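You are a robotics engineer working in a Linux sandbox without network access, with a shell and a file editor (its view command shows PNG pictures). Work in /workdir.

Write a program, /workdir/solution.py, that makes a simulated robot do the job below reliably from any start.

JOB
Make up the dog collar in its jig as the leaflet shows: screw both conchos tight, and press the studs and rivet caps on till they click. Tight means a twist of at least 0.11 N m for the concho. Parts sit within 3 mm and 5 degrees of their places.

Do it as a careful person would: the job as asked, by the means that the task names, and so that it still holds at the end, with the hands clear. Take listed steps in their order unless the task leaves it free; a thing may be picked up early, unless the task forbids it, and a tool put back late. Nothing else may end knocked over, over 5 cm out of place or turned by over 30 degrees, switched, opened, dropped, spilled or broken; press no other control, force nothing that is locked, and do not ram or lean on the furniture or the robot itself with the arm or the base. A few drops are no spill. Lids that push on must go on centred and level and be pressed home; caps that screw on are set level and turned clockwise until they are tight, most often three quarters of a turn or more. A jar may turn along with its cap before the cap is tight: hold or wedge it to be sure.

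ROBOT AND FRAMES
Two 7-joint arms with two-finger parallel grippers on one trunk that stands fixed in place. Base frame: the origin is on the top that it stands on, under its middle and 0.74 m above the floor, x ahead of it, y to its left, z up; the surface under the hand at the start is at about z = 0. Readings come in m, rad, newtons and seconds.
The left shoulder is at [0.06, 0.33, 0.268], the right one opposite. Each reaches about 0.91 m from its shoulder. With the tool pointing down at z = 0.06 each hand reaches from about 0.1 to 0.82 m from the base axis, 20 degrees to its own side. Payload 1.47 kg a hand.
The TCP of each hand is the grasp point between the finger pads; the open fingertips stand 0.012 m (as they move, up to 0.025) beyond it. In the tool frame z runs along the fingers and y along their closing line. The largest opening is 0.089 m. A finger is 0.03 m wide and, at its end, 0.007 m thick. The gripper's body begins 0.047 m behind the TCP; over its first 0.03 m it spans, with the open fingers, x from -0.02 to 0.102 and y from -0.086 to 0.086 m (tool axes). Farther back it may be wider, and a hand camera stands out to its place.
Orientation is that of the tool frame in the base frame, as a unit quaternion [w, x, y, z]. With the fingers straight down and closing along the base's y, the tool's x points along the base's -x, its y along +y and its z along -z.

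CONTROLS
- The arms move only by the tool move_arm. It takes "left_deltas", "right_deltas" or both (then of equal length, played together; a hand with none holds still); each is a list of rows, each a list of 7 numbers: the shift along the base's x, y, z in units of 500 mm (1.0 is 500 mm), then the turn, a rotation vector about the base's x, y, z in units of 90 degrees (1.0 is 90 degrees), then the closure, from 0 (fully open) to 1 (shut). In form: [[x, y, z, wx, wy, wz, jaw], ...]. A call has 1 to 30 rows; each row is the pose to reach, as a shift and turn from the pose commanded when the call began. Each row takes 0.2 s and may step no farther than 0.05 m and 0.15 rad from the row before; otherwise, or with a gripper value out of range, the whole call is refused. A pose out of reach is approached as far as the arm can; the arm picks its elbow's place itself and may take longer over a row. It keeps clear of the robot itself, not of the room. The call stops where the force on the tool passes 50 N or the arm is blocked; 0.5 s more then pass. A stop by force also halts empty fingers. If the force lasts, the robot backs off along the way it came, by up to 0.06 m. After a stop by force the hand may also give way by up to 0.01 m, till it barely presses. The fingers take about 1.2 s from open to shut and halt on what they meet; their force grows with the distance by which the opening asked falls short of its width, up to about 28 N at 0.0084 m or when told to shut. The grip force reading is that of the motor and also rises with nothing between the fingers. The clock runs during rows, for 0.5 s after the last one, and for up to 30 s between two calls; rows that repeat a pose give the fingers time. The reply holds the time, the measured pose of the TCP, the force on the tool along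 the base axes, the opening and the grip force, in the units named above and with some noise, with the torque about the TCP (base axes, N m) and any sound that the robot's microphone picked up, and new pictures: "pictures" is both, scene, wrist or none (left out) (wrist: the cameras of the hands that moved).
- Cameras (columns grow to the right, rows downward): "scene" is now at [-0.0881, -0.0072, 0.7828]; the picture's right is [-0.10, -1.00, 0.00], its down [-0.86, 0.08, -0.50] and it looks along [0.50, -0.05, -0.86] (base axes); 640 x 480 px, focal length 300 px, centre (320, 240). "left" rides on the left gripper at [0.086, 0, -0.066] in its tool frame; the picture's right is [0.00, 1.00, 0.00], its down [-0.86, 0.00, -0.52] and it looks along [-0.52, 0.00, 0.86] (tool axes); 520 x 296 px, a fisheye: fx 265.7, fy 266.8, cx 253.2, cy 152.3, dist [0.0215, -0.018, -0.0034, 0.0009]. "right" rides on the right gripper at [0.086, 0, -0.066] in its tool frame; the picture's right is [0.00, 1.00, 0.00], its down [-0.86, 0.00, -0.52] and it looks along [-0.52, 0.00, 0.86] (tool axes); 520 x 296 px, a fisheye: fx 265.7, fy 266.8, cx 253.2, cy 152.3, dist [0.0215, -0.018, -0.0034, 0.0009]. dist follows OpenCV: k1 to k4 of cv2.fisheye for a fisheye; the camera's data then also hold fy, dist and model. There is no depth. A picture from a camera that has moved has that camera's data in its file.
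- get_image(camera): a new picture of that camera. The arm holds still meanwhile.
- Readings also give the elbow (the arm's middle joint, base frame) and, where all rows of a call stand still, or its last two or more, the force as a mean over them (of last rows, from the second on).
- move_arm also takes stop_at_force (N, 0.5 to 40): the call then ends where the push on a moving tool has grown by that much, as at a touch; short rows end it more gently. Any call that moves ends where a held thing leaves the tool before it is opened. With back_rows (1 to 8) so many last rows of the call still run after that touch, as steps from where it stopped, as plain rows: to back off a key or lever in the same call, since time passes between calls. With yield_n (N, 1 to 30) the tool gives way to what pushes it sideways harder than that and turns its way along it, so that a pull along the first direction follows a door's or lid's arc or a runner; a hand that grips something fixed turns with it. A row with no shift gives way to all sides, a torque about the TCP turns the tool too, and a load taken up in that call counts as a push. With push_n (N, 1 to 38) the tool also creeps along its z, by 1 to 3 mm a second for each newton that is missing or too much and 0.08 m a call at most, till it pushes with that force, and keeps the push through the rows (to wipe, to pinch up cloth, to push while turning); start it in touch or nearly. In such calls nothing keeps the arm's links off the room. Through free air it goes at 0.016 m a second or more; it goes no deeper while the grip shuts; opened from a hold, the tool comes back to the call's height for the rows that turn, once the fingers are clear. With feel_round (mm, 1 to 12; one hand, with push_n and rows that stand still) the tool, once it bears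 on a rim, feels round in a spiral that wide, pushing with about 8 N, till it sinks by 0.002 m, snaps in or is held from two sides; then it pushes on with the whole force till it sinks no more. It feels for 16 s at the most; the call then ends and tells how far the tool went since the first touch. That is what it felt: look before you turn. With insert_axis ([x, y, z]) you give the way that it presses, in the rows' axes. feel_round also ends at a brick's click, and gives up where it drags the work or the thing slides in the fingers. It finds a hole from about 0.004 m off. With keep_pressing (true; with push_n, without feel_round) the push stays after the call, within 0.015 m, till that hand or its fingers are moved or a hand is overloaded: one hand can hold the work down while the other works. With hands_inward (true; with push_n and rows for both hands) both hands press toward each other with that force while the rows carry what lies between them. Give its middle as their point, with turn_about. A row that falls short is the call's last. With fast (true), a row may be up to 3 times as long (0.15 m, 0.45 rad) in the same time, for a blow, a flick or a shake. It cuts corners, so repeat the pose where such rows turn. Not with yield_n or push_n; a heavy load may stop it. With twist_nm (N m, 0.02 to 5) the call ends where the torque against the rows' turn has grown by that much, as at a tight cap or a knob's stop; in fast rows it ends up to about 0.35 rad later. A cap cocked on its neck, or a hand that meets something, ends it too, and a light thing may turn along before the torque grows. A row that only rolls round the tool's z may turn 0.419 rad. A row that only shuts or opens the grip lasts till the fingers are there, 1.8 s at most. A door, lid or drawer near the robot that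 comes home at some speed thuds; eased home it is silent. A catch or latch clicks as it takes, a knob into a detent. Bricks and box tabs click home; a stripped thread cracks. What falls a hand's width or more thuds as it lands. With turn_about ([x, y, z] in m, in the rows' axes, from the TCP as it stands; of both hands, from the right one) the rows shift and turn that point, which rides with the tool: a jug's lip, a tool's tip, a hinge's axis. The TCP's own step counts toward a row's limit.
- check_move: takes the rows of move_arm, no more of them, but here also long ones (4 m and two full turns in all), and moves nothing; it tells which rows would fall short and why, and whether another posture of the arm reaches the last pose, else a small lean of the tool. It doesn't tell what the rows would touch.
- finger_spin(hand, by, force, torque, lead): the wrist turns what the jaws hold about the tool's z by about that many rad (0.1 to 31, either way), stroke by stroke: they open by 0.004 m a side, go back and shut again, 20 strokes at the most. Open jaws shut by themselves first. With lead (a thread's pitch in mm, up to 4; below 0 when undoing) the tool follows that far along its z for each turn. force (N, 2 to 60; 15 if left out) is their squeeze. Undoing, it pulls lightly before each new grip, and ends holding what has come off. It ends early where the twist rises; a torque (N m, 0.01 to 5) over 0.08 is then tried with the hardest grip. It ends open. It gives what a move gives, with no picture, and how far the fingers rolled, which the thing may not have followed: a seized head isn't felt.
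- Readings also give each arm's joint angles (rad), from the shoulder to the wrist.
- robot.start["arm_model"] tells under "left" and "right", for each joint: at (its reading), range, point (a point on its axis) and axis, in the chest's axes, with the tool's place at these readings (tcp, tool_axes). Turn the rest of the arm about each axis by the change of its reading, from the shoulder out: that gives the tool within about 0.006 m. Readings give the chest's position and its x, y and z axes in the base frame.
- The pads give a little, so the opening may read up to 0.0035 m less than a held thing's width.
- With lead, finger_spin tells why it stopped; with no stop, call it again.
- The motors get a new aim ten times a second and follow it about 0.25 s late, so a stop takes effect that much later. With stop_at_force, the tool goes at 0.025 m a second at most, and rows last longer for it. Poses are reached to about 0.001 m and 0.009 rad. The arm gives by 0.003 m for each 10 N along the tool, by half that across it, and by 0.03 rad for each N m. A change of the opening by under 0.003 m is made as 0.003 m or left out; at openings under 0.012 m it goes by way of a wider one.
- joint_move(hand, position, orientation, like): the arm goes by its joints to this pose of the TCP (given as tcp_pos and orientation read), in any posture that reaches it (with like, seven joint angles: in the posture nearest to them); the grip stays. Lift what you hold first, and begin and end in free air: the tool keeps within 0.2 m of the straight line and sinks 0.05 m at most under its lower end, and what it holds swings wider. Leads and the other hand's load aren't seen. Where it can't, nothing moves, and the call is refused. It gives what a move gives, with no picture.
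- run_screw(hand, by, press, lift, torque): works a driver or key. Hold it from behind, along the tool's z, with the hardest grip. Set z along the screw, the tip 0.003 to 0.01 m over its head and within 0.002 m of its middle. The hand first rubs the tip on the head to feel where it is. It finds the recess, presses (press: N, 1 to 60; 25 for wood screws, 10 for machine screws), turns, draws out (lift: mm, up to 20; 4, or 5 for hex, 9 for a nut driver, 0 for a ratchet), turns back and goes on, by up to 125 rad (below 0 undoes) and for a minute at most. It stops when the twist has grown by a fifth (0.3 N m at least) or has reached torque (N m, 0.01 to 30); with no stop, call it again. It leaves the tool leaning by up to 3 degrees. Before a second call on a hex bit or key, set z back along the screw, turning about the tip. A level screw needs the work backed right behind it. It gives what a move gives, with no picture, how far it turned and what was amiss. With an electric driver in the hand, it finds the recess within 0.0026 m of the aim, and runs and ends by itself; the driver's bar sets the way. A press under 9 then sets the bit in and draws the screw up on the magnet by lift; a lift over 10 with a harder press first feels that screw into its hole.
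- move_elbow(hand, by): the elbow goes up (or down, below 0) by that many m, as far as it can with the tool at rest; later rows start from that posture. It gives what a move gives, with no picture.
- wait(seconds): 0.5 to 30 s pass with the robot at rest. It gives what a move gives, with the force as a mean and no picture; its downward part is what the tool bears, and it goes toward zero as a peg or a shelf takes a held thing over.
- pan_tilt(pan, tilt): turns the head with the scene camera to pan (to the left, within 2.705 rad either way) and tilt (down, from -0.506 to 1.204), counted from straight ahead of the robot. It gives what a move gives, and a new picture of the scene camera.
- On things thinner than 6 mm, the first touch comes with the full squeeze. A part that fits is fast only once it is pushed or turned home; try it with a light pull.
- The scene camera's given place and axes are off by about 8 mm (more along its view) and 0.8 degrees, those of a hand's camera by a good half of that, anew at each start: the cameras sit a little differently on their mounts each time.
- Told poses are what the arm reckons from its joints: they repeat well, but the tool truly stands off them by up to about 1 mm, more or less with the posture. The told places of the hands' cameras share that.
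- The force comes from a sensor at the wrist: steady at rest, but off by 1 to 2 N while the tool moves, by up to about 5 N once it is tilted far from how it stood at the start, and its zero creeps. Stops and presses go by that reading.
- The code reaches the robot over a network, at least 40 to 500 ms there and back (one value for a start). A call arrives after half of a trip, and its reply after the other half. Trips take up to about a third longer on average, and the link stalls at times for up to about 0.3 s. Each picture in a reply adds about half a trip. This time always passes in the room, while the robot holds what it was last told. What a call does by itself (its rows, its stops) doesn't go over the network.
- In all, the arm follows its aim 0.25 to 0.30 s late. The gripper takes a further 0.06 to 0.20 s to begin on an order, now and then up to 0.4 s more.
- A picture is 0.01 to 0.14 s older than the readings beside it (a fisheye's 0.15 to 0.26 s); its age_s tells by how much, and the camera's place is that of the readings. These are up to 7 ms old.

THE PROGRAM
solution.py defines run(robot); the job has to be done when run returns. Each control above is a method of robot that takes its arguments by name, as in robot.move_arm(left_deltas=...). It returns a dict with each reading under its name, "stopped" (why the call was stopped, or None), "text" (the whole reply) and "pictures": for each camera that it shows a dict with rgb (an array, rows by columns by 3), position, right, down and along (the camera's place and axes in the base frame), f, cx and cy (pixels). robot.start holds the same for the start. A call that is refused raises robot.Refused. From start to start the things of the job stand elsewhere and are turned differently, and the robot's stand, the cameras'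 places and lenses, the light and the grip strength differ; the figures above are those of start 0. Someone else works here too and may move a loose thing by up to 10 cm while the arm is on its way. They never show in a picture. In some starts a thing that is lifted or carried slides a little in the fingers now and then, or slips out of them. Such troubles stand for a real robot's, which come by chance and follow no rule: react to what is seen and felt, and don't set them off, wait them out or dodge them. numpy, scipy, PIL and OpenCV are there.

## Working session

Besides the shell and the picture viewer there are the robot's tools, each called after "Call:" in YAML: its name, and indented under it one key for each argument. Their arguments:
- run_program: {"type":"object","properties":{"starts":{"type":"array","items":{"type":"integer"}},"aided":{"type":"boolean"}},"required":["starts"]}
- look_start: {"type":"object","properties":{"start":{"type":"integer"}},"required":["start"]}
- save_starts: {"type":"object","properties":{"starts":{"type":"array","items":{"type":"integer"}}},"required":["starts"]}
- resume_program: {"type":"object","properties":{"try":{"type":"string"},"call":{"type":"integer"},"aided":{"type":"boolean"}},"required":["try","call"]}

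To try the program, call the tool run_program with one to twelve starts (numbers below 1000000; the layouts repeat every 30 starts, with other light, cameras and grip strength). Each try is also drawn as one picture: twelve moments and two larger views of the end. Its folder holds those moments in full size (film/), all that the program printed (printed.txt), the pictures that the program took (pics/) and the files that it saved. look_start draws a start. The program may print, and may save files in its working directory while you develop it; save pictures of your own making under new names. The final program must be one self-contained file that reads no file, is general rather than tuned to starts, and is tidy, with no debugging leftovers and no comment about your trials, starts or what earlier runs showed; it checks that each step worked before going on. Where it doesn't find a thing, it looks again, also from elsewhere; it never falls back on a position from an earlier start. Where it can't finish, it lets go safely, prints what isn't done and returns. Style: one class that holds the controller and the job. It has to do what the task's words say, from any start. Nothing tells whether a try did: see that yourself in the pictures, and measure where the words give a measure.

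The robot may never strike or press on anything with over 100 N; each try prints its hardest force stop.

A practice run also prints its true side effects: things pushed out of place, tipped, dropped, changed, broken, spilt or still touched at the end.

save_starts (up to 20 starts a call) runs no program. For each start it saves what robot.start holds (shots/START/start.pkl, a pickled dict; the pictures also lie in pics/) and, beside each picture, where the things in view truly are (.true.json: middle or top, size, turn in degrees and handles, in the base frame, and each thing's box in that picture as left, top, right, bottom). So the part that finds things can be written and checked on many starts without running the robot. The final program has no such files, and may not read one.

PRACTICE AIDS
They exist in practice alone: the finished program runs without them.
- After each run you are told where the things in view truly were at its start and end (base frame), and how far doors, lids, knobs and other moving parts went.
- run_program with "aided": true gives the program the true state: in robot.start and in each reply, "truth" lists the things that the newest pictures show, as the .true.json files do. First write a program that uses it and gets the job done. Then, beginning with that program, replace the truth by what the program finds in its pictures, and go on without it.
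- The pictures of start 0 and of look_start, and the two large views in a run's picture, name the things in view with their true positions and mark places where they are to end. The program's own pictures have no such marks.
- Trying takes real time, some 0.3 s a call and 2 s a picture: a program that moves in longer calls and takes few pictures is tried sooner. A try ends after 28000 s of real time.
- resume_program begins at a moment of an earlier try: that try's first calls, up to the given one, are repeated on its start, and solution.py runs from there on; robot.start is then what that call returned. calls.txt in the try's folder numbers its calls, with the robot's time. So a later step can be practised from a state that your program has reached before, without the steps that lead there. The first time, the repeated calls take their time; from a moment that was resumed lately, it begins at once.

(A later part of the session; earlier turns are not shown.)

```bash
cd /workdir; sed -n 1,480p dev/core_b.py
```

```text
class CollarMaker:
    """Works with one hand at a time; a step that goes wrong raises RuntimeError and is tried afresh."""

    def __init__(self, robot):
        self.robot = robot
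        self.faults = (RuntimeError, robot.Refused)
        self.state = robot.start
        self.arms = robot.start['arm_model']
        self.chest = np.array(robot.start['chest position']) * 1000
        self.hand, self.aim, self.opening = None, None, FULL_OPENING
        self.mounts = {hand: np.zeros(6) for hand in HANDS}
        self.board = self.leaflet = self.grip = None
        self.strap = make_flat('strap', 0)
        self.flats = [self.strap, make_flat('plate', 0)]
        self.flats += [make_flat('rosette' if letter == 'B' else 'tab', y) for y, letter, _ in POSTS if letter in 'BC']
        self.posts = [SimpleNamespace(name=f'{FASTENERS[letter][0]} on post {number}', kind=FASTENERS[letter][0],
                                      seat=STRAP_TOP + FASTENERS[letter][1], place=(COLLAR[0], COLLAR[1] + y, tip),
                                      letter=letter, covered=False, done=False)
                      for number, (y, letter, tip) in enumerate(POSTS, 1)]
        self.parts, self.spools, self.troubles, self.barred = [], [], [], []
        self.clicked, self.setbacks = False, 0
        self.random = np.random.default_rng(0)

    # Readings and kinematics

    def pose(self):
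        w, x, y, z = self.state[self.hand + '_orientation']
        return np.array(self.state[self.hand + '_tcp_pos']) * 1000, Rotation.from_quat([x, y, z, w]).as_matrix()

    def joints(self, hand):
        return np.array(self.state[hand + '_joint angles'])

    def width(self):
        return self.state[self.hand + '_width'] * 1000

    def force(self):
        return np.array(self.state[self.hand + '_wrist_force'])

    def give(self):
        """How far the TCP yields to each newton, as a matrix."""
        tcp, _, points, hinges = self.kinematics(self.hand, self.joints(self.hand)[None])
        levers = np.cross(hinges[0], tcp - points[0])
        return levers.T @ levers * JOINT_COMPLIANCE + np.eye(3) * TOOL_COMPLIANCE

    def shoulder(self, hand):
        return self.chest + np.array(self.arms[hand]['point'][0]) * 1000

    def kinematics(self, hand, postures):
        """TCP, tool axes, and each joint's point and axis for a stack of postures."""
        arm = self.arms[hand]
        turn = np.tile(np.eye(3), (len(postures), 1, 1))
        shift = np.tile(self.chest, (len(postures), 1))
        points, axes = [], []
        for point, axis, angle in zip(np.array(arm['point']) * 1000, np.array(arm['axis']), (postures - arm['at']).T):
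            points.append(turn @ point + shift)
            axes.append(turn @ axis)
            turn = turn @ rotation(np.outer(angle, axis))
            shift = points[-1] - turn @ point
        tcp = turn @ (np.array(arm['tcp']) * 1000) + shift
        return tcp, turn @ np.array(arm['tool_axes']).T, np.stack(points, 1), np.stack(axes, 1)

    def solve(self, hand, positions, axes, seeds):
        """Postures for a stack of poses, the elbow as upright as the joint limits allow; NaN if none."""
        low, high = (np.array(self.arms[hand]['range']) + np.outer(JOINT_MARGINS, [1, -1])).T
        postures = np.array(seeds, float)
        for step in range(30):
            tcp, tool, points, hinges = self.kinematics(hand, postures)
            error = np.c_[(positions - tcp) / 300, Rotation.from_matrix(axes @ tool.swapaxes(1, 2)).as_rotvec()]
            jacobian = np.concatenate([np.cross(hinges, tcp[:, None] - points) / 300, hinges], 2)
            beyond = np.clip(postures, low, high) - postures
            pull, stiffness = beyond.copy(), (beyond != 0) + 1e-4
            if step < 24:
                pull[:, 2] -= 2e-3 * postures[:, 2]
                stiffness[:, 2] += 2e-3
            change = np.linalg.solve(jacobian @ jacobian.swapaxes(1, 2) + stiffness[:, None] * np.eye(7),
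                                     jacobian @ error[..., None] + pull[..., None])[..., 0]
            postures += change * np.minimum(1, 0.4 / (np.abs(change).max(1, keepdims=True) + 1e-9))
        postures[(np.abs(error).max(1) > 5e-3) | (np.abs(beyond).max(1) > 0.01)] = np.nan
        return postures

    def postures(self, hand, positions, axes):
        """The handiest posture for each pose, from which the hand can also rise, and how awkward it is."""
        positions, axes = np.asarray(positions, float), np.asarray(axes, float)
        reach = positions - 240 * axes[:, :, 2] - self.shoulder(hand)
        bearing = np.arctan2(reach[:, 1], reach[:, 0]) * self.arms[hand]['axis'][0][2]
        best, cost = np.full((len(positions), 7), np.nan), np.full(len(positions), np.inf)
        prisms = self.obstacles()
        for swing, wrist in ((0, 0), (0, 1.3), (0, -1.3), (0.8, 0), (-0.8, 0), (1.6, 1.6), (-1.6, -1.6)):
            todo = np.flatnonzero(cost > 0.6)
            if not len(todo):
                break
            seeds = np.tile([0.0, 0.1, swing, 2.3, wrist, 0.7 + abs(wrist) / 2, 0.0], (len(todo), 1))
            seeds[:, 0] = bearing[todo] - swing
            _, tool, _, hinges = self.kinematics(hand, seeds)
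            seeds[:, 6] = np.arctan2(np.sum(np.cross(tool[:, :, 1], axes[todo, :, 1]) * hinges[:, 6], 1),
                                     np.sum(tool[:, :, 1] * axes[todo, :, 1], 1))
            found = self.solve(hand, positions[todo], axes[todo], seeds)
            awkward = (2 * np.abs(found[:, 2]) + 0.3 * np.abs(found[:, 4]) + 2 * np.maximum(1.2 - found[:, 3], 0)
                       + 8 * np.maximum(0.2 - found[:, 5], 0) + 4 * np.maximum(np.abs(found[:, 6]) - 2.7, 0))
            awkward += sum(5 * (np.abs(found - posture)[:, :6].max(1) < 0.3) for posture in self.barred)
            better = awkward < cost[todo]
            if better.any():
                risen = self.solve(hand, positions[todo[better]] + 50 * UP, axes[todo[better]], found[better])
                gap = self.forearm_gap(hand, found[better], prisms)
                awkward[better] += np.where((gap > 8) & np.isfinite(risen[:, 0]), 0.05 * np.maximum(35 - gap, 0), np.inf)
                better = awkward < cost[todo]
            best[todo[better]], cost[todo[better]] = found[better], awkward[better]
        return best, cost

    def forearm_gap(self, hand, postures, prisms):
        """Room between the forearm and the prisms, the head's column or the other arm's base."""
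        tcp, _, points, _ = self.kinematics(hand, postures)
        forearm = np.linspace(points[:, 5], (points[:, 3] + points[:, 5]) / 2, 5, axis=1)
        links = np.concatenate([forearm, (0.7 * points[:, 5] + 0.3 * tcp)[:, None]], 1)
        outward = links - self.shoulder(HANDS[hand == HANDS[0]])
        from_base = np.hypot(apart(outward, 0 * UP), np.maximum(outward[..., 2], 0))
        own = np.minimum(apart(links, self.chest) - 120, from_base - 190)
        return np.minimum(clearance(forearm, np.full(5, 60.0), prisms), own.min(1))

    def choose(self, positions, axes, costs):
        """The hand, the index and the posture of the best of some poses, given their costs for each hand.

        After setbacks, chance has a say, so that what failed is not done the same way again.
        """
        best = (np.inf,)
        for hand in sorted(costs, key=lambda hand: hand != self.hand):
            cost = costs[hand] + self.random.exponential(0.01 + 0.4 * self.setbacks, len(positions))
            cost += 1.5 * (hand != self.hand)
            order = np.argsort(cost)[:480]
            for batch in np.array_split(order, 1 + len(order) // 80):
                batch = batch[cost[batch] < best[0] - 0.3]
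                if not len(batch):
                    break
                postures, awkward = self.postures(hand, positions[batch], axes[batch])
                total = cost[batch] + 2 * awkward + 0.3 * np.abs(np.nan_to_num(postures) - self.joints(hand)).max(1)
                if total.min() < best[0]:
                    best = total.min(), hand, batch[total.argmin()], postures[total.argmin()]
        if not np.isfinite(best[0]):
            raise RuntimeError('no hand can get there')
        return best[1:]

    # What is where

    def fixed_obstacles(self):
        """The table, the robot's own bases, the leaflet, the bench's far ends and the jig."""
        prisms = [[(0, 0, 0, 2000, 2000, 0, 0), (10, 0, 0, 0, 0, 38, 800)],
                  [(*self.shoulder(hand)[:2], 0, 0, 0, 65, 330) for hand in HANDS]]
        if self.board is not None:
            card = [(114 + 159 * share, 0, 0, 120, 222, 0, 265 * (share + 1 / 16)) for share in np.arange(16) / 16]
            jig = FIXTURES + [(x, y, 0, length, width, 0, top) for x, y, length, width, top in BLOCKS + RESTS]
            jig += [(*post.place[:2], 0, 0, 0, 2.5, post.place[2]) for post in self.posts]
            jig += [(*post.place[:2], 0, 0, 0, PROFILES[post.kind][1][1], post.seat - 2 * PROFILES[post.kind][0][0])
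                    for post in self.posts if post.covered]
            prisms += [placed_prisms(card, self.leaflet * [1, 1, 1, 1, 0, 0]), placed_prisms(jig, self.board)]
        return np.vstack(prisms)

    def obstacles(self, *left_out, bench=True):
        left_out = [id(thing) for thing in (*left_out, self.grip and self.grip.thing)]
        prisms = [self.fixed_obstacles()]
        if self.board is not None:
            prisms += [placed_prisms(BENCH_ENDS, self.board)] * bench
            prisms += [placed_prisms(flat.prisms, flat.pose) for flat in self.flats if id(flat) not in left_out]
        return np.vstack(prisms + [footprint(part) for part in self.parts + self.spools if id(part) not in left_out])

    def on_board(self, place):
        """The pose of a place on the board."""
        return np.r_[placed(place, self.board), self.board[3], 0, 0]

    # Moves

    def command(self, control, **arguments):
        self.state = getattr(self.robot, control)(**arguments)
        self.clicked |= 'snap' in self.state['text']
        if self.grip and ('left the tool' in (self.state['stopped'] or '') or self.width() < 4):
            self.aim = self.pose()
            self.let_go()
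            raise RuntimeError('the part slipped out of the fingers')
        return not self.state['stopped'] and 'out of reach' not in self.state['text']

    def move(self, position=None, axes=None, opening=None, speed=120.0, hold=0, **options):
        """Go straight to a pose; tells whether the move ran to its end."""
        start, start_axes = self.aim
        position = start if position is None else np.asarray(position, float)
        axes = start_axes if axes is None else axes
        if opening is not None:
            self.opening = float(np.clip(opening, 0, FULL_OPENING))
        shift = position - start
        turn = Rotation.from_matrix(axes @ start_axes.T).as_rotvec()
        count = int(np.clip(np.ceil(max(np.linalg.norm(shift) / (0.2 * speed), np.linalg.norm(turn) / 0.12)), 1, 24))
        rows = [[*(shift * share / 500), *(turn * share / (np.pi / 2)), 1 - self.opening / FULL_OPENING]
                for share in np.minimum(np.arange(1, count + hold + 1) / count, 1)]
        done = self.command('move_arm', **{self.hand + '_deltas': np.array(rows).tolist()}, **options)
        self.aim = (position, axes) if done else self.pose()
        if 'push_n' in options:
            self.aim = at_height(position, (self.pose()[0] - self.give() @ self.force())[2]), axes
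        elif 'as much as was asked' in self.state['text']:
            self.aim = start + unit(shift) * (unit(shift) @ (self.pose()[0] - start)), axes
        return done

    def steer(self, position, axes=None, **options):
        """Move on to a place, allowing for the error with which the last one was reached."""
        return self.move(position + np.clip(self.aim[0] - self.pose()[0], -1, 1) * [0.7, 0.7, 0], axes, **options)

    def rise(self, height):
        position = self.aim[0]
        if position[2] < height:
            self.move(at_height(position, height))

    def take_over(self, hand):
        self.hand = hand
        self.aim, self.opening = self.pose(), self.width()

    def travel(self, hand, position, axes, like):
        """Go to a pose in free air, in a posture like the given one, by a route that keeps clear of everything."""
        if hand != self.hand:
            if self.hand:
                self.park()
            self.take_over(hand)
        prisms, refusals = self.obstacles(), 0
        posture = self.solve(hand, position[None], axes[None], [like])[0]
        if np.isnan(posture).any():
            raise RuntimeError(f'out of the reach of the {hand} arm')

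        def gap(postures):
            tcp, tool, _, _ = self.kinematics(hand, postures)
            gaps = [hand_gap(tcp, tool, self.width(), prisms), self.forearm_gap(hand, postures, prisms)]
            if self.grip:
                gaps.append(clearance(tcp[:, None] + self.grip.load @ tool.swapaxes(1, 2), 3.0, prisms))
            return np.min(gaps)

        seeds = np.array([self.joints(hand), posture, (self.joints(hand) + posture) / 2])
        margin = min(12.0, gap(seeds[:2]) - 2)
        for height, reach, limit in ((120, 680, 900), (200, 560, 350), (300, 480, 330)):
            places, tools, _, _ = self.kinematics(hand, seeds)
            outward = (places - self.shoulder(hand)) * [1, 1, 0]
            places += unit(outward) * np.clip(apart(outward, 0 * UP), 300, reach)[:, None] - outward
            places[:, 0], places[:, 2] = np.minimum(places[:, 0], limit), np.maximum(places[:, 2], height)
            first, last, middle = zip(places, tools, self.solve(hand, places, tools, seeds))
            for vias in ([], [middle], [last], [first], [first, last], [first, middle, last]):
                route = vias + [(position, axes, posture)]
                corners = np.array([self.joints(hand)] + [stop[2] for stop in route])
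                if refusals < 4 and np.isfinite(corners).all() and margin <= gap(np.vstack([
                        np.linspace(a, b, 8 + int(14 * np.abs(b - a).max())) for a, b in zip(corners, corners[1:])])):
                    try:
                        for stop in route:
                            self.swing(*stop)
                        return
                    except self.robot.Refused:
                        refusals += 1
        self.barred.append(posture)
        raise RuntimeError(f'no clear route for the {hand} arm')

    def swing(self, position, axes, posture):
        x, y, z, w = Rotation.from_matrix(axes).as_quat().tolist()
        done = self.command('joint_move', hand=self.hand, position=(position / 1000).tolist(),
                            orientation=[w, x, y, z], like=posture.tolist())
        self.aim = (position, axes) if done else self.pose()
        if not done:
            raise RuntimeError(f'the {self.hand} arm was stopped on its way')

    def park(self):
        posture = np.array([*PARKED, np.clip(self.joints(self.hand)[6], -2.4, 2.4)])
        position, axes, _, _ = self.kinematics(self.hand, posture[None])
        self.travel(self.hand, position[0], axes[0], posture)
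        self.hand = None

    # Looking

    def photograph(self, position=None, opening=None):
        self.move(position, opening=opening, hold=1, pictures='wrist')
        pictures = self.state['pictures']
        if self.hand not in pictures:
            self.command('get_image', camera=self.hand)
        return hand_view(self.state['pictures'][self.hand], self.pose()[0], self.width(), self.mounts[self.hand])

    def shoot(self, hand, position, heading):
        """A picture from a given place."""
        axes = tool_axes(heading)
        self.travel(hand, position, axes, self.choose(position[None], axes[None], {hand: 0})[2])
        return self.photograph(opening=FULL_OPENING)

    def look_at(self, point, count, views=(), height=68):
        """The given views and so many more of a point, each from a new side."""
        grid = lattice(np.arange(12) * np.pi / 6, [-35, 0, 35], [-50, 0, 50], [0])
        axes = tool_axes(grid[:, 0])
        positions = at_height(point, max(point[2], 12) + height) + (axes @ grid[:, 1:, None])[..., 0]
        sights = unit(positions + axes @ CAMERA_AXES @ CAMERA_OFFSET - point)
        prisms = self.obstacles()
        others = prisms[[beside(point, prism) > 3 for prism in prisms]]
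        hidden = np.maximum(9 - clearance(point + sights[:, None] * np.arange(15, 150, 8)[:, None], 1e-3, others), 0)
        base = np.where(hand_gap(positions, axes, FULL_OPENING, prisms) > 10, 0.4 * hidden, np.inf)
        views = list(views)
        for _ in range(count):
            alike = np.max([sights @ unit(view.origin - point) for view in views] + [np.full(len(base), 0.7)], 0)
            cost = base - 6 * np.arccos(np.minimum(alike, 1))
            hand, best, posture = self.choose(positions, axes, dict.fromkeys(HANDS, cost))
            self.travel(hand, positions[best], axes[best], posture)
            views.append(self.photograph(opening=FULL_OPENING))
        return views

    def overview(self):
        """Park both hands and find the board and the leaflet with the head's camera."""
        for hand in HANDS:
            self.take_over(hand)
            x, y, z = self.aim[0]
            self.move([min(x, 330), y, max(z, 330)], speed=200)
        for hand in HANDS:
            self.take_over(hand)
            self.park()
        rim, strap = rectangle(0, 0, *BOARD_SIZE, BOARD_TOP, 25), self.strap.look.rim[::3] + self.strap.rack
        for pan, tilt in self.random.normal((0, 1.1), (0.2, 0.03), (4, 2)) if self.setbacks else [(0, 1.1)]:
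            self.command('pan_tilt', pan=float(pan), tilt=float(min(tilt, 1.2)))
            view = make_view(self.state['pictures']['scene'])
            yaws = np.arange(-0.3, 0.31, 0.04)
            board, plainness = find_rough(
                lambda poses: cover(view, rim, poses, 'board', 16) + cover(view, strap, poses, 'strap', 14)
                - cover(view, strap, poses, 'board', 14), np.arange(160, 520, 8), np.arange(-280, 280, 8), yaws)
            if plainness > 0.6:
                self.board = board
                self.leaflet, _ = find_rough(lambda poses: cover(view, leaflet_card().rim, poses, 'paper', 14),
                                             board[0] + np.arange(130, 400, 8), board[1] + np.arange(-240, 240, 8),
                                             yaws, pitch=-np.arctan2(265, 159))
                for flat in self.flats:
                    flat.pose = self.on_board(flat.rack)
                return
        raise RuntimeError('the jig is not to be seen')

    def sweep(self, hand, across):
        """Pictures from the middle of the board to beyond its end on a hand's side."""
        side, views = np.sign(self.shoulder(hand)[1]), []
        for number, along in enumerate(range(-10, 440, 110)):
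            position = placed([across - 40 * (number % 2), side * along, 150], self.board)
            try:
                views.append(self.shoot(hand, position, self.board[3] - side * np.pi / 2))
            except self.faults as setback:
                print(f'A view is left out: {setback}.')
        return views

    def survey(self):
        """Calibrate both hands' cameras on the jig, and find everything on and around it."""
        self.overview()
        plate = self.flats[1]
        racked = joined((wood(), 0), (self.strap.look, self.strap.rack), (plate.look, plate.rack))
        seen = []
        for hand in HANDS:
            side = np.sign(self.shoulder(hand)[1])
            position = placed([25, 20 * side, 150], self.board)
            x, y, _ = position - self.shoulder(hand)
            views = [self.shoot(hand, position, np.arctan2(y, x) + side * turn) for turn in (2.4, 0.8, -0.8, -2.4)]
            views += self.sweep(hand, 70)
            for view in views:
                aim_view(view, np.zeros(6))
            self.mounts[hand], board, quality = fit_mount(racked, views[:7], self.board)
            if quality < 0.7:
                raise RuntimeError(f'the {hand} camera does not show the jig as expected')
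            self.leaflet[:2] += (board - self.board)[:2]
            self.board = board
            for flat in self.flats:
                flat.pose = self.on_board(flat.rack)
            seen += [aim_view(view, self.mounts[hand]) for view in views]
        self.leaflet, _ = fit_drawings([leaflet_card()], seen, self.leaflet, [6, 14, 0, 0.015, 0, 0])
        self.spools = self.find_spools(seen)
        self.take_stock(seen, placed([50, 0, 0], self.board), (240, 480))
        return True

    def find_spools(self, views):
        """The spools on the bench, by the rings of their tops."""
        rings = np.vstack([circle(0, 18.5, 16), circle(0, 7, 8)])
        steps, spools = np.arange(-170, 171, 3), []
        for view in views:
            view.cache.clear()
            tops = lattice(view.origin[0] + steps, view.origin[1] + steps, [44])
            strength = scan(lambda batch: match(view, rings + batch[:, None, None], 1 / len(rings), None, 1.2)[0], tops)
            for top in tops[peaks(strength.reshape(len(steps), -1), 0.55, 9).ravel()]:
                if beside(top, placed_prisms(FIXTURES, self.board)[0]) > 15 and all(
                        apart(top, spool.centre) > 25 for spool in spools):
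                    showing = self.showing(views, top, self.fixed_obstacles(), 65)
                    spool = fit_part('spool', showing, top, 2, np.zeros(1), 1)
                    if spool.quality > 0.75:
                        spools.append(spool)
        return spools

    @staticmethod
    def showing(views, point, prisms, reach):
        """Close-ups from the nearest views that show a point."""
        views = sorted(views, key=lambda view: np.linalg.norm(view.origin - point))
        views = [view for view in views if in_sight(view, point[None], prisms)[0]][:5] or views[:1]
        return [closeup(view, point, reach) for view in views]

    def take_stock(self, views, middle, reach):
        """Replace what is known of the small parts in a rectangle by what the views show there."""
        self.parts = [part for part in self.parts if (np.abs(part.centre - middle)[:2] > reach).any()]
        prisms = self.obstacles(bench=False)
        xs, ys = (middle[axis] + np.arange(-reach[axis] - 30, reach[axis] + 30, 1.5) for axis in (0, 1))
        plan = lattice(xs, ys, [7]).reshape(len(xs), len(ys), 3)
        board, collar = placed_prisms(FIXTURES[:2], self.board)
        on_strap = beside(plan, placed_prisms(self.strap.prisms, self.strap.pose)[0]) < -2
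        plan[..., 2] += np.where(on_strap, self.strap.pose[2], BOARD_TOP * (beside(plan, board) < 0))
        within = (np.abs(plan - middle)[..., :2] <= np.add(reach, 4)).all(-1) & (on_strap | (beside(plan, collar) > 2))
        spots = []
        for view in views:
            pixels, near = project(view, plan), within & (np.linalg.norm(plan - view.origin, axis=-1) < 330)
            for kinds in (['cap'], ['concho', 'stud']):
                alike = sample(likeness(view, kinds[0]), pixels)
                solid = cv2.morphologyEx(alike, cv2.MORPH_OPEN, np.ones((4, 4)), anchor=(1, 1))
                strength = smooth(solid, 2.8) - smooth(alike, 13)
                found = near & peaks(strength, 0.14, 7)
                if found.any():
                    found[found] = (in_sight(view, plan[found], prisms)
                                    & (clearance(plan[found][:, None] - 5 * UP, 0, prisms) > 3.5))
                    spots += [(*spot, kinds, view) for spot in zip(strength[found], plan[found])]
        tried = []
        for _, point, kinds, view in sorted(spots, key=lambda spot: -spot[0]):
            prisms = self.obstacles(bench=False)
            if all(apart(point, other) > 6 for other in tried) and in_sight(view, point[None], prisms)[0]:
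                tried.append(point)
                showing, floors = self.showing(views, point, prisms, 36), grounds(point, self.obstacles(*self.parts))
                fits = [fit_part(kind, showing, point, 4, floors) for kind in kinds]
                fits += [fit_part(fit.kind, showing, fit.centre, 2, floors)
                         for fit in fits if fit.quality > 0.12 and apart(fit.centre, point) > 5.5]
                part = max(fits, key=lambda fit: fit.quality * np.sqrt(max(fit.score, 0)))
                if part.quality > 0.17 and all(beside(part.centre, footprint(other)) > 3 for other in self.parts):
                    self.parts.append(part)

    def examine(self, part):
        """Look closely at a part, wherever it is now, until its pose is plain."""
        place, views = part.centre, []
        for count in (3, 1, 1):
            views = self.look_at(place, count, views)
            self.take_stock(views, place, (45, 45))
            found = [other for other in self.parts if other.kind == part.kind and apart(other.centre, place) < 45]
            if not found:
                self.take_stock(self.look_at(place, 3, height=150), place, (140, 140))
                raise RuntimeError(f'the {part.kind} is not where it was expected')
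            part = min(found, key=lambda other: apart(other.centre, place))
            if part.doubt < 0.85 and part.quality > 0.3 and apart(part.centre, place) < 25:
                break
            place = part.centre
        return part

    def register(self, views):
        """Find the board anew in views taken near the collar."""
        if self.strap.done:
            models = [joined((wood(), 0), (drawing('bright', self.strap.look.rim, 1.7), self.strap.seat))]
        else:
            models = [wood(), drawing('red', rectangle(COLLAR[0], -25, 19, 250, 16.5, 10), 4)]
        for spread in (1, 5):
            board, quality = fit_drawings(models, views, self.board, np.array([1.5, 1.5, 0.6, 0.005, 0, 0]) * spread)
            if quality > 0.5:
                self.board = board * [1, 1, 0, 1, 0, 0]
                for flat in self.flats:
                    if flat.done:
                        flat.pose = self.on_board(flat.seat)
                return
        raise RuntimeError('the jig is not where it was')

    def find_flat(self, flat):
        """Look at a flat part from two sides, and search around if it is not where it was."""
        for _ in range(2):
            views = self.look_at(flat.pose[:3], 2)
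            turn = 0.015 if flat is self.strap else 0 if flat.name == 'rosette' else 0.06
            pose, quality = fit_drawings([flat.look], views, flat.pose, [2.5, 2.5, 2.5, turn, turn / 2, 0.04])
            if quality > 0.7:
                flat.pose = pose
                return views
            views = self.look_at(flat.pose[:3], 2, height=150)
            others = [other.pose for other in self.flats if other is not flat]
            steps = np.arange(-130, 131, 4)
            yaws = flat.pose[3] + ([0] if turn == 0 else np.arange(-12, 12) * turn * 4.4)
            flat.pose, _ = find_rough(
                lambda poses: sum(cover(view, flat.look.rim[::3], poses, flat.name, 6) for view in views)
                * (apart(poses[:, None], np.array(others)).min(1) > 12),
                flat.pose[0] + steps, flat.pose[1] + steps, yaws, z=20)
            flat.pose, _ = fit_drawings([flat.look], views, flat.pose, [4, 4, 6, turn, turn, 0.1])
        raise RuntimeError(f'the {flat.name} is not to be seen')

    # Holding
```

```bash
cd /workdir; sed -n 481,950p dev/core_b.py
```

```text
    def close_on(self, position, axes, width):
        """Come down round a thing and shut the fingers on it."""
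        self.clicked = False
        self.move(position + 13 * UP, axes, hold=2)
        self.steer(position, axes, speed=15, hold=1, stop_at_force=7)
        if self.pose()[0][2] > position[2] + 2.5:
            raise RuntimeError('the fingers met something on their way down')
        self.move(opening=0)
        if not -4 < self.width() - width < 3:
            self.move(opening=width + 8, hold=2)
            raise RuntimeError('the fingers did not close on the part as planned')

    def let_go(self):
        """Open the fingers a little; what they held is taken to lie below them."""
        grip, self.grip = self.grip, None
        position, axes = self.pose()
        centre = position + axes @ grip.centre
        floor = grounds(centre, self.fixed_obstacles())[-1]
        if hasattr(grip.thing, 'kind'):
            grip.thing.centre, grip.thing.axis = at_height(centre, floor + 8), axes @ grip.axis
        else:
            turned = Rotation.from_matrix(axes @ grip.frame).as_euler('ZXY')
            grip.thing.pose = np.r_[centre[:2], min(centre[2] - 2.5, floor + 10), turned[0], 0, 0]
        self.move(opening=grip.width + grip.margin, hold=3)

    def feel_onto(self, position, axes, above, entered):
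        """Lower what is held over its post, trying round about until the TCP gets below a height.

        A part that has clicked, or that pulls when it is lifted, is on its post as well.
        """
        idle = self.force()[2]
        for x, y in SEARCH:
            target = position + axes @ [x, y, 0]
            if not self.steer(at_height(target, above), axes, speed=25, stop_at_force=6):
                raise RuntimeError('something is in the way over the post')
            self.steer(target, axes, speed=5, stop_at_force=4.5)
            landed = self.aim[0]
            if self.pose()[0][2] < entered or self.clicked:
                return True
            self.move(at_height(landed, max(above, landed[2] + 2)), hold=2)
            if self.force()[2] < idle - 1.3:
                self.move(landed, speed=10, stop_at_force=6)
                return True
        return False

    # Flat parts

    def plan_flat(self, flat):
        """The hand, grip and turn with which a flat part is best taken to its seat."""
        grid = lattice(np.arange(len(flat.grips)), [2.5, 1.2, -0.3], [9, 5], flat.turns)
        (heading, width, along), (_, sink, margin, turn) = flat.grips[grid[:, 0].astype(int)].T, grid.T
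        local = np.c_[0 * along, along, fingertip(width) - flat.thickness - sink]
        positions, axes = placed(local, flat.pose), frame(flat.pose) @ tool_axes(heading)
        seats = self.on_board(flat.seat) + np.outer(turn, np.eye(6)[3])
        seat_axes = frame(seats) @ tool_axes(heading)
        targets = seats[:, :3] + (frame(seats) @ local[..., None])[..., 0] + np.outer(sink + 1, UP)
        prisms = self.obstacles(flat)
        gap = np.min([hand_gap(positions, axes, width + margin, prisms), hand_gap(positions, axes, width, prisms),
                      hand_gap(targets, seat_axes, width + 7, prisms)], 0)
        swivel = np.abs(np.angle(np.exp(1j * (seats[:, 3] - flat.pose[3]))))
        cost = (2 * (2.5 - sink) + 0.4 * (9 - margin) + 2 * np.maximum(4 - gap, 0) + swivel
                + 0.04 * np.abs(along - flat.grips[0, 2]))
        cost[gap < 1] = np.inf
        hand, best, posture = self.choose(positions, axes, {
            hand: cost + 2 * self.postures(hand, targets, seat_axes)[1] for hand in HANDS})
        tool = tool_axes(heading[best])
        grip = SimpleNamespace(thing=flat, width=width[best], margin=margin[best], lift=max(sink[best], 0) + 1,
                               turn=turn[best], centre=-local[best] @ tool, frame=tool.T)
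        grip.load = grip.centre + (flat.look.rim[:, 0] - flat.thickness * UP) @ tool
        return hand, posture, grip

    def take_flat(self, flat):
        hand, posture, grip = self.plan_flat(flat)

        def tool_pose():
            axes = frame(flat.pose) @ grip.frame.T
            return flat.pose[:3] - axes @ grip.centre, axes

        position, axes = tool_pose()
        self.travel(hand, position + 45 * UP, axes, posture)
        view = self.photograph(opening=FULL_OPENING)
        turn = 0 if flat.name == 'rosette' else 0.015
        pose, quality = fit_drawings([flat.look], [view], flat.pose, [1.5, 1.5, 0, turn, 0, 0])
        if quality < 0.6:
            raise RuntimeError(f'the {flat.name} has been moved')
        flat.pose = pose
        position, axes = tool_pose()
        self.move(position + 35 * UP, axes, grip.width + grip.margin, hold=4)
        self.close_on(position, axes, grip.width)
        grip.centre = (flat.pose[:3] - self.pose()[0]) @ axes * [1, 0, 1]
        grip.source, self.grip = self.pose(), grip
        self.move(position + 8 * UP, speed=30)
        self.move(position + 32 * UP)

    def seat_flat(self, flat):
        """Carry the held flat part over its posts and let it down."""
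        grip, hand = self.grip, self.hand

        def tool_pose():
            seat = self.on_board(flat.seat) + grip.turn * np.eye(6)[3]
            axes = frame(seat) @ grip.frame.T
            return seat[:3] - axes @ grip.centre, axes

        rise = max(tip for _, _, tip in POSTS) - (flat.seat[2] - flat.thickness)
        position, axes = tool_pose()
        hover = position + (rise + 16) * UP + frame(self.board) @ [45 * (flat is self.strap), 0, 0]
        self.travel(hand, hover, axes, self.choose(hover[None], axes[None], {hand: 0})[2])
        for attempt in range(3):
            view = self.photograph(hover)
            guess = np.r_[view.tcp + view.tool @ grip.centre,
                          Rotation.from_matrix(view.tool @ grip.frame).as_euler('ZXY')]
            spread = {'strap': [1.2, 1.2, 0.4, 0.008, 0.015, 0], 'rosette': [1.2, 1.2, 0, 0, 0, 0]}
            spread = spread.get(flat.name, [1.2, 1.2, 0, 0.02, 0, 0]) + attempt * np.eye(6)[2]
            pose, quality = fit_drawings([flat.look], [view], guess, spread)
            if quality > 0.5:
                grip.centre, grip.frame = (pose[:3] - view.tcp) @ view.tool, view.tool.T @ frame(pose)
            blank(view, placed(flat.look.rim[:, 0], pose))
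            self.register([view])
            position, axes = tool_pose()
            axes = axes @ view.tool.T @ self.aim[1]
            self.move(at_height(position, hover[2]), axes)
            if self.feel_onto(position + grip.lift * UP, axes, position[2] + rise + 2, position[2] + grip.lift + 1.5):
                self.let_go()
                self.rise(position[2] + 50)
                return
        raise RuntimeError(f'the {flat.name} does not go over the posts')

    def is_seated(self, flat):
        seat = self.on_board(flat.seat)
        ends = placed(flat.look.rim[:, 0], flat.pose)
        turn = np.abs(np.angle(np.exp(1j * (flat.pose[3] - seat[3] - np.array(flat.turns))))).min()
        return (apart(flat.pose, seat) < 2.5 and flat.pose[2] < seat[2] + 2 and ends[:, 2].max() < seat[2] + 4
                and (flat.name == 'rosette' or turn < (0.012 if flat is self.strap else 0.08)))

    def lay(self, flat):
        """One go at laying a flat part; tells whether it is seated."""
        if self.setbacks:
            self.find_flat(flat)
        if not self.is_seated(flat):
            self.take_flat(flat)
            self.seat_flat(flat)
            self.register(self.find_flat(flat))
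            if not self.is_seated(flat):
                raise RuntimeError(f'the {flat.name} is not seated')
        flat.done = True
        return True

    # Turned parts

    def post_poses(self, post, centre, width):
        """Poses of the TCP that hold an upright part, with this middle in the tool frame, home on a post."""
        headings = self.board[3] + np.arange(24) * np.pi / 12
        axes = tool_axes(headings)
        middle = placed(at_height(post.place, post.seat - PROFILES[post.kind][0][0] + 1), self.board)
        positions = middle - axes @ centre
        gap = hand_gap(positions, axes, width + 8, self.obstacles())
        return positions, axes, np.where(gap > 1.5, np.maximum(4.5 - gap, 0) + 2 * np.abs(np.cos(headings)), np.inf)

    def plan_part(self, part, post):
        """The best grip on a turned part: one that takes it to the post, or else one that sets it upright."""
        tilt, yaw = np.degrees(np.arccos(part.axis[2])), np.arctan2(part.axis[1], part.axis[0])
        upright = tilt < 14
        axis = UP if upright else part.axis
        headings = np.arange(0, 360, 15) if upright or tilt > 172 else [0, 180, 15, -15, 165, 195, 30, -30, 90, -90]
        leans = [0] if upright else [-20, -15, -10, -5, 0, 5, 10, 20, 30]
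        heading, lean, offset, depth, margin = lattice(
            yaw + np.radians(headings), np.radians(leans), [-12, -9, -4, 0, 4, 9, 12], [3, 4.5, 6, 9], [9, 5]).T
        axes = tool_axes(heading, lean)
        closing = axes[:, :, 1]
        skew = np.abs(closing @ axis)
        by_ends = skew > 0.7
        (bottom, _), (_, radius), (shoulder, _) = np.array(PROFILES[part.kind])[:3, :2]
        near, far = extent(part.kind, axis, closing), extent(part.kind, axis, -closing)
        width = np.where(by_ends, near + far, 2 * radius)
        band = np.where(by_ends, 0, (bottom + shoulder) / 2)
        point = part.centre + np.outer(band, axis) + closing * (by_ends * (near - far) / 2)[:, None]
        floor = part.centre[2] - extent(part.kind, axis, -UP)
        depth = np.minimum(depth, (point[:, 2] - floor - 1 - 15 * np.abs(np.sin(lean)) - offset * np.sin(lean))
                           / np.cos(lean))
        pad = np.c_[offset, 0 * offset, fingertip(width) - depth]
        positions = point - (axes @ pad[..., None])[..., 0]
        held = np.where(by_ends[:, None], axis @ axes, unit(axis @ axes * [1, 0, 1]))
        centres = pad - held * band[:, None]
        line = pad[:, None] + held[:, None] * np.linspace(-0.5, 0.5, 7)[:, None] * (shoulder - bottom)
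        inset = np.minimum(15 - np.abs(line[..., 0]), fingertip(width)[:, None] - line[..., 2])
        hold = np.clip(inset / 4, 0, 1).mean(1)
        opening = np.where(by_ends, width, 2 * np.maximum(near - band * (closing @ axis), far + band * (closing @ axis)))
        opening = opening + margin
        prisms = self.obstacles(part)
        gap = np.minimum(hand_gap(positions, axes, opening, prisms), hand_gap(positions, axes, width, prisms))
        cost = (8 * (1 - hold) + 3 * np.maximum(4.5 - gap, 0) + 0.4 * (9 - margin) + 2 * np.abs(lean)
                + np.where(by_ends, 6 + 12 * abs(axis[2]), 14 * skew) + 0.05 * np.abs(offset))
        cost[(gap < 1.2) | (hold < 0.25)] = np.inf
        staged = 8 + landing(part.kind, centres[:, None], held[:, None], width[:, None], LEANS)[1].min(1)
        targets, target_axes, hindrance = self.post_poses(post, [0, 0, fingertip(2 * radius) + bottom + 1], 2 * radius)
        delivery = {hand: np.min(hindrance + 2 * self.postures(hand, targets, target_axes)[1]) for hand in HANDS}
        staged += min(*delivery.values(), 20)
        direct = {hand: upright & (np.abs(offset) < 10) & (delivery[hand] < staged) for hand in HANDS}
        costs = {hand: cost + np.where(direct[hand], delivery[hand], staged) for hand in HANDS}
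        hand, best, posture = self.choose(positions, axes, costs)
        grip = SimpleNamespace(thing=part, width=width[best], margin=margin[best], opening=opening[best],
                               centre=centres[best], axis=held[best], load=centres[[best]], direct=direct[hand][best],
                               offset=positions[best] - part.centre, axes=axes[best])
        return hand, posture, grip

    def take_part(self, part, post):
        hand, posture, grip = self.plan_part(part, post)
        self.travel(hand, part.centre + grip.offset + 45 * UP, grip.axes, posture)
        view = self.photograph(opening=FULL_OPENING)
        pose = np.r_[part.centre, part.axis]
        pose = climb(lambda poses: part_match(part.kind, [view], poses, 0.5)[0] - 2 * apart(poses, pose) ** 2,
                     pose, [0.7, 0.7, 0, 0, 0, 0], 6, 50)
        if part_match(part.kind, [view], pose[None], 0.5)[1][0] < 0.25:
            raise RuntimeError(f'the {part.kind} has been moved')
        position = pose[:3] + grip.offset
        self.move(position + 35 * UP, opening=grip.opening, hold=5)
        self.close_on(position, grip.axes, grip.width)
        grip.centre = grip.centre + (position - self.pose()[0]) @ grip.axes * [1, 0, 1]
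        self.grip = grip
        self.move(position + 40 * UP, speed=80)

    def nudge(self, part):
        """Draw a part that defies the fingers into the open, with a shut fingertip on its top."""
        prisms = self.obstacles(part)
        surface = skin(part, 0, 1)
        top = surface[surface[:, 2] > surface[:, 2].max() - 0.3].mean(0)
        heading, bearing, x, y = lattice(*[np.arange(16) * np.pi / 8] * 2, [-10, 0, 10], [-3, 0, 3]).T
        axes, ways = tool_axes(heading), tilted(np.pi / 2, bearing)
        starts = top + (axes @ np.c_[x, y, 0 * x - fingertip(0)][..., None])[..., 0]
        gap = np.min([hand_gap(starts + length * ways - 0.7 * UP, axes, 0, prisms) for length in (0, 12, 24)], 0)
        higher = prisms[prisms[:, 6] > surface[:, 2].min() + 2]
        room = sum(np.minimum(clearance((at_height(top, 0) + length * ways)[:, None], 0, higher), 25)
                   for length in (5, 15, 25))
        cost = (0.3 * (75 - room) + 4 * np.abs(ways @ part.axis) + 0.2 * np.sum((starts - top) * ways, 1)
                + np.maximum(4 - gap, 0) + 0.02 * apart(top + 30 * ways, self.board))
        hand, best, posture = self.choose(starts, axes, dict.fromkeys(HANDS, np.where(gap > 1.2, cost, np.inf)))
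        self.travel(hand, starts[best] + 35 * UP, axes[best], posture)
        self.move(starts[best] + 25 * UP, opening=0, hold=7)
        self.move(starts[best] + 7 * UP, hold=1)
        self.steer(starts[best] - 3 * UP, speed=8, stop_at_force=3)
        self.move(self.aim[0] - self.give() @ (2.5 * UP), hold=1)
        self.move(self.aim[0] + 24 * ways[best], speed=10, hold=2, stop_at_force=8)
        self.move(self.aim[0] + 40 * UP, speed=50)
        part.centre = part.centre + 10 * ways[best]

    def set_down(self):
        """Put the held turned part on a free spot of the board, as nearly upright as it gets."""
        grip, prisms = self.grip, self.obstacles()
        spots = placed(lattice(np.arange(-25, 96, 12), np.arange(-200, 201, 16), [BOARD_TOP]), self.board)
        room = clearance(spots[:, None], 0, prisms[prisms[:, 6] > spots[0, 2] + 2])
        roomy = np.argsort(0.01 * apart(spots, self.aim[0]) - np.minimum(room, 32) + 0.02 * np.abs(spots[:, 1]))[:40]
        heights, badness = landing(grip.thing.kind, grip.centre, grip.axis, grip.width, LEANS)
        spot, lean, heading = lattice(roomy, np.argsort(badness)[:6], np.arange(24) * np.pi / 12).T
        spot, lean = spot.astype(int), lean.astype(int)
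        axes = tool_axes(heading, LEANS[lean])
        positions = (spots[spot] - axes @ grip.centre) * [1, 1, 0] + np.outer(spots[spot, 2] + heights[lean], UP)
        gap = hand_gap(positions, axes, grip.width + 12, prisms[np.abs(prisms[:, 6] - spots[0, 2]) > 1])
        cost = (badness[lean] + 0.25 * np.maximum(32 - room[spot], 0) + 0.5 * np.maximum(10 - gap, 0)
                + 0.003 * apart(positions, self.aim[0]))
        cost[(gap < 4) | (room[spot] < 16)] = np.inf
        hand, best, posture = self.choose(positions, axes, {self.hand: cost})
        self.travel(hand, positions[best] + 35 * UP, axes[best], posture)
        self.move(positions[best] + 7 * UP, hold=1)
        error = np.clip(self.aim[0] - self.pose()[0], -1, 1)
        self.move(positions[best] + error, speed=10, hold=1, stop_at_force=8)
        grip.margin = 12
        self.let_go()
        self.move(positions[best] + 45 * UP, speed=80)

    def put_on(self, post):
        """Carry the held upright part to its post and slip it on."""
        grip, kind = self.grip, post.kind
        positions, axes, cost = self.post_poses(post, grip.centre, grip.width)
        hand, best, posture = self.choose(positions, axes, {self.hand: cost})
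        axes, half = axes[best], -PROFILES[kind][0][0]
        hover = positions[best] + 26 * UP
        self.travel(hand, hover, axes, posture)
        for _ in range(2):
            view = self.photograph(hover)
            self.register([view])
            tip = placed(post.place, self.board)
            grip.centre = at_height(grip.centre, self.gauge(tip + half * UP - axes @ grip.centre) - tip[2] - half)

            def poses(changes):
                return np.c_[view.tcp + (grip.centre + changes * [1, 0, 0]) @ view.tool.T,
                             -tilted(changes[:, 1], 0) @ view.tool.T]

            change = climb(lambda changes: part_match(kind, [view], poses(changes), 0.5)[0]
                           - 2 * changes[:, 0] ** 2 - 100 * changes[:, 1] ** 2, np.zeros(3), [1, 0.05, 0], 6, 50)
            grip.centre = grip.centre + change * [1, 0, 0]
            touch = tip + half * UP - axes @ grip.centre
            depth = tip[2] - post.seat - 0.5
            if self.feel_onto(touch - depth * UP, axes, touch[2] + 2, touch[2] - 1.5):
                post.axis = self.pose()[0] + axes @ grip.centre
                post.covered = True
                self.parts = [part for part in self.parts if part is not grip.thing]
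                self.let_go()
                return
        raise RuntimeError(f'the {kind} does not go onto its post')

    def gauge(self, expected):
        """The TCP's height at which the held part, which may have slid, meets the post's tip beside its bore."""
        aside = expected + 4.7 * self.aim[1][:, 1]
        self.move(aside + 9 * UP)
        if self.steer(aside - 2 * UP, speed=8, stop_at_force=3):
            raise RuntimeError('the post is not to be felt')
        height = self.pose()[0][2]
        self.move(at_height(self.aim[0], height + 2.5), hold=1)
        return height

    def press(self, post):
        """Press a stud or cap down with a shut fingertip until it clicks.

        The arm yields sideways under an upright load and would tilt the part, so each step allows for that.
        """
        def tip():
            position, axes = self.pose()
            return position + fingertip(0) * axes[:, 2]

        top = at_height(post.axis, post.seat - 2 * PROFILES[post.kind][0][0] + fingertip(0))
        self.move(top + 16 * UP)
        top += 3.5 * self.aim[1][:, 1]
        self.move(top + 9 * UP, opening=0, hold=6)
        idle = self.force()
        post.covered = not self.steer(top - 3 * UP, speed=10, stop_at_force=4)
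        touch = tip()
        for push in (5, 9, 13, 17, 21, 25, 29, 33, 37, 39, 0) * post.covered:
            if not (self.clicked and push):
                excess = self.force() - idle - push * UP
                self.move(self.aim[0] + self.give() @ excess + at_height(touch - tip(), 0), speed=15, hold=2)
        self.move(at_height(self.aim[0], top[2] + 30))
        return self.clicked

    def screw(self, post):
        """Turn a concho down until it takes the twist asked for."""
        middle = at_height(post.axis, post.seat + 4.5 + fingertip(25))
        tight = False
        for _ in range(5):
            self.move(middle + 3 * UP, opening=34, hold=3)
            self.steer(middle, speed=20, hold=1, stop_at_force=7)
            self.move(opening=0)
            post.covered = abs(self.width() - 25) < 3
            if post.covered:
                self.command('finger_spin', hand=self.hand, by=14, force=20, torque=TIGHT, lead=0.5)
                self.take_over(self.hand)
                tight = 'torque asked for' in self.state['text']
            if tight or not post.covered:
                break
        self.move(opening=max(self.width(), 34), hold=4)
        self.move(self.aim[0] + 40 * UP)
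        return tight

    def return_to(self, post):
        """Bring the open fingers back over a part that stands on its post."""
        self.register(self.look_at(placed(post.place, self.board), 2))
        post.axis = placed(post.place, self.board)
        positions, axes, cost = self.post_poses(post, [0, 0, fingertip(25)], 25)
        hand, best, posture = self.choose(positions + 30 * UP, axes, dict.fromkeys(HANDS, cost))
        self.travel(hand, positions[best] + 30 * UP, axes[best], posture)
        self.move(opening=34, hold=4)

    def failures(self, part):
        """How often the taking of a part has failed where this one lies."""
        return sum(apart(part.centre, place) < 10 for place in self.troubles)

    def next_part(self, kind):
        """The part of a kind that promises the least trouble; searches the bench anew if none is known."""
        for across in (None, 30, 130):
            if across is not None:
                views = [view for hand in HANDS for view in self.sweep(hand, across)]
                self.take_stock(views, placed([50, 0, 0], self.board), (280, 480))
            parts = [part for part in self.parts if part.kind == kind]
            if parts:
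                return min(parts, key=lambda part: 250 * self.failures(part) + 200 * (part.axis[2] < 0.9)
                           + 300 * (part.quality < 0.25) + apart(part.centre, self.aim[0]))
        raise RuntimeError(f'no {kind} is to be seen')

    def fasten(self, post):
        """One go at a post's stud, cap or concho; tells whether it is fast."""
        if post.covered:
            self.return_to(post)
        else:
            part = self.next_part(post.kind)
            self.troubles.append(part.centre)
            part = self.examine(part)
            if self.failures(part) % 3 == 0 < self.failures(part):
                self.nudge(part)
                return False
            self.take_part(part, post)
            self.troubles.pop()
            if not self.grip.direct:
                self.set_down()
                return False
            self.put_on(post)
        post.done = self.screw(post) if post.kind == 'concho' else self.press(post)
        if not post.covered:
            self.take_stock(self.look_at(post.axis, 3, height=110), post.axis, (90, 90))
        if not post.done:
            raise RuntimeError(f'the {post.name} is not fast')
        return True

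    # The job

    def recover(self):
        """Put down whatever is held and lift the hand clear."""
        if self.grip and hasattr(self.grip.thing, 'kind'):
            self.rise(90)
            self.set_down()
        elif self.grip:
            position, axes = self.grip.source
            self.rise(position[2] + 32)
            self.travel(self.hand, position + 32 * UP, axes, self.joints(self.hand))
            self.move(position + 8 * UP)
            self.move(position, speed=8, stop_at_force=5)
            self.let_go()
        if self.hand:
            self.rise(85)

    def persist(self, step, *things, goes=6):
        """Repeat a step until it reports success."""
        self.setbacks = 0
        for _ in range(goes):
            if self.state['time'] > TIME_ALLOWED:
                break
            try:
                if self.grip:
                    self.recover()
                if step(*things):
                    return True
            except self.faults as setback:
                print(f'Setback: {setback}.')
                self.setbacks += 1
                try:
                    self.recover()
                except self.faults as further:
                    print(f'Setback: {further}.')
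        return False

    def work(self):
        """The steps in the leaflet's order; a step whose footing is missing is left out."""
        if not (self.persist(self.survey, goes=3) and self.persist(self.lay, self.strap)):
            return
        for post in sorted(self.posts, key=lambda post: post.letter):
            under = [flat for flat in self.flats[1:] if post.letter != 'D' and apart(flat.seat, post.place) < 30]
            if all(flat.done or self.persist(self.lay, flat) for flat in under):
                self.persist(self.fasten, post, goes=20)

    def run(self):
        self.work()
        try:
            if self.grip:
                self.move(at_height(self.aim[0], 30), speed=25, stop_at_force=5)
                self.let_go()
            if self.hand:
                self.rise(100)
                self.park()
        except self.faults as setback:
            print(f'Setback: {setback}.')
        missing = [thing.name for thing in self.flats + self.posts if not thing.done]
        print('Not done: ' + ', '.join(missing) + '.' if missing else 'The collar is made up.')


def run(robot):
    CollarMaker(robot).run()
```

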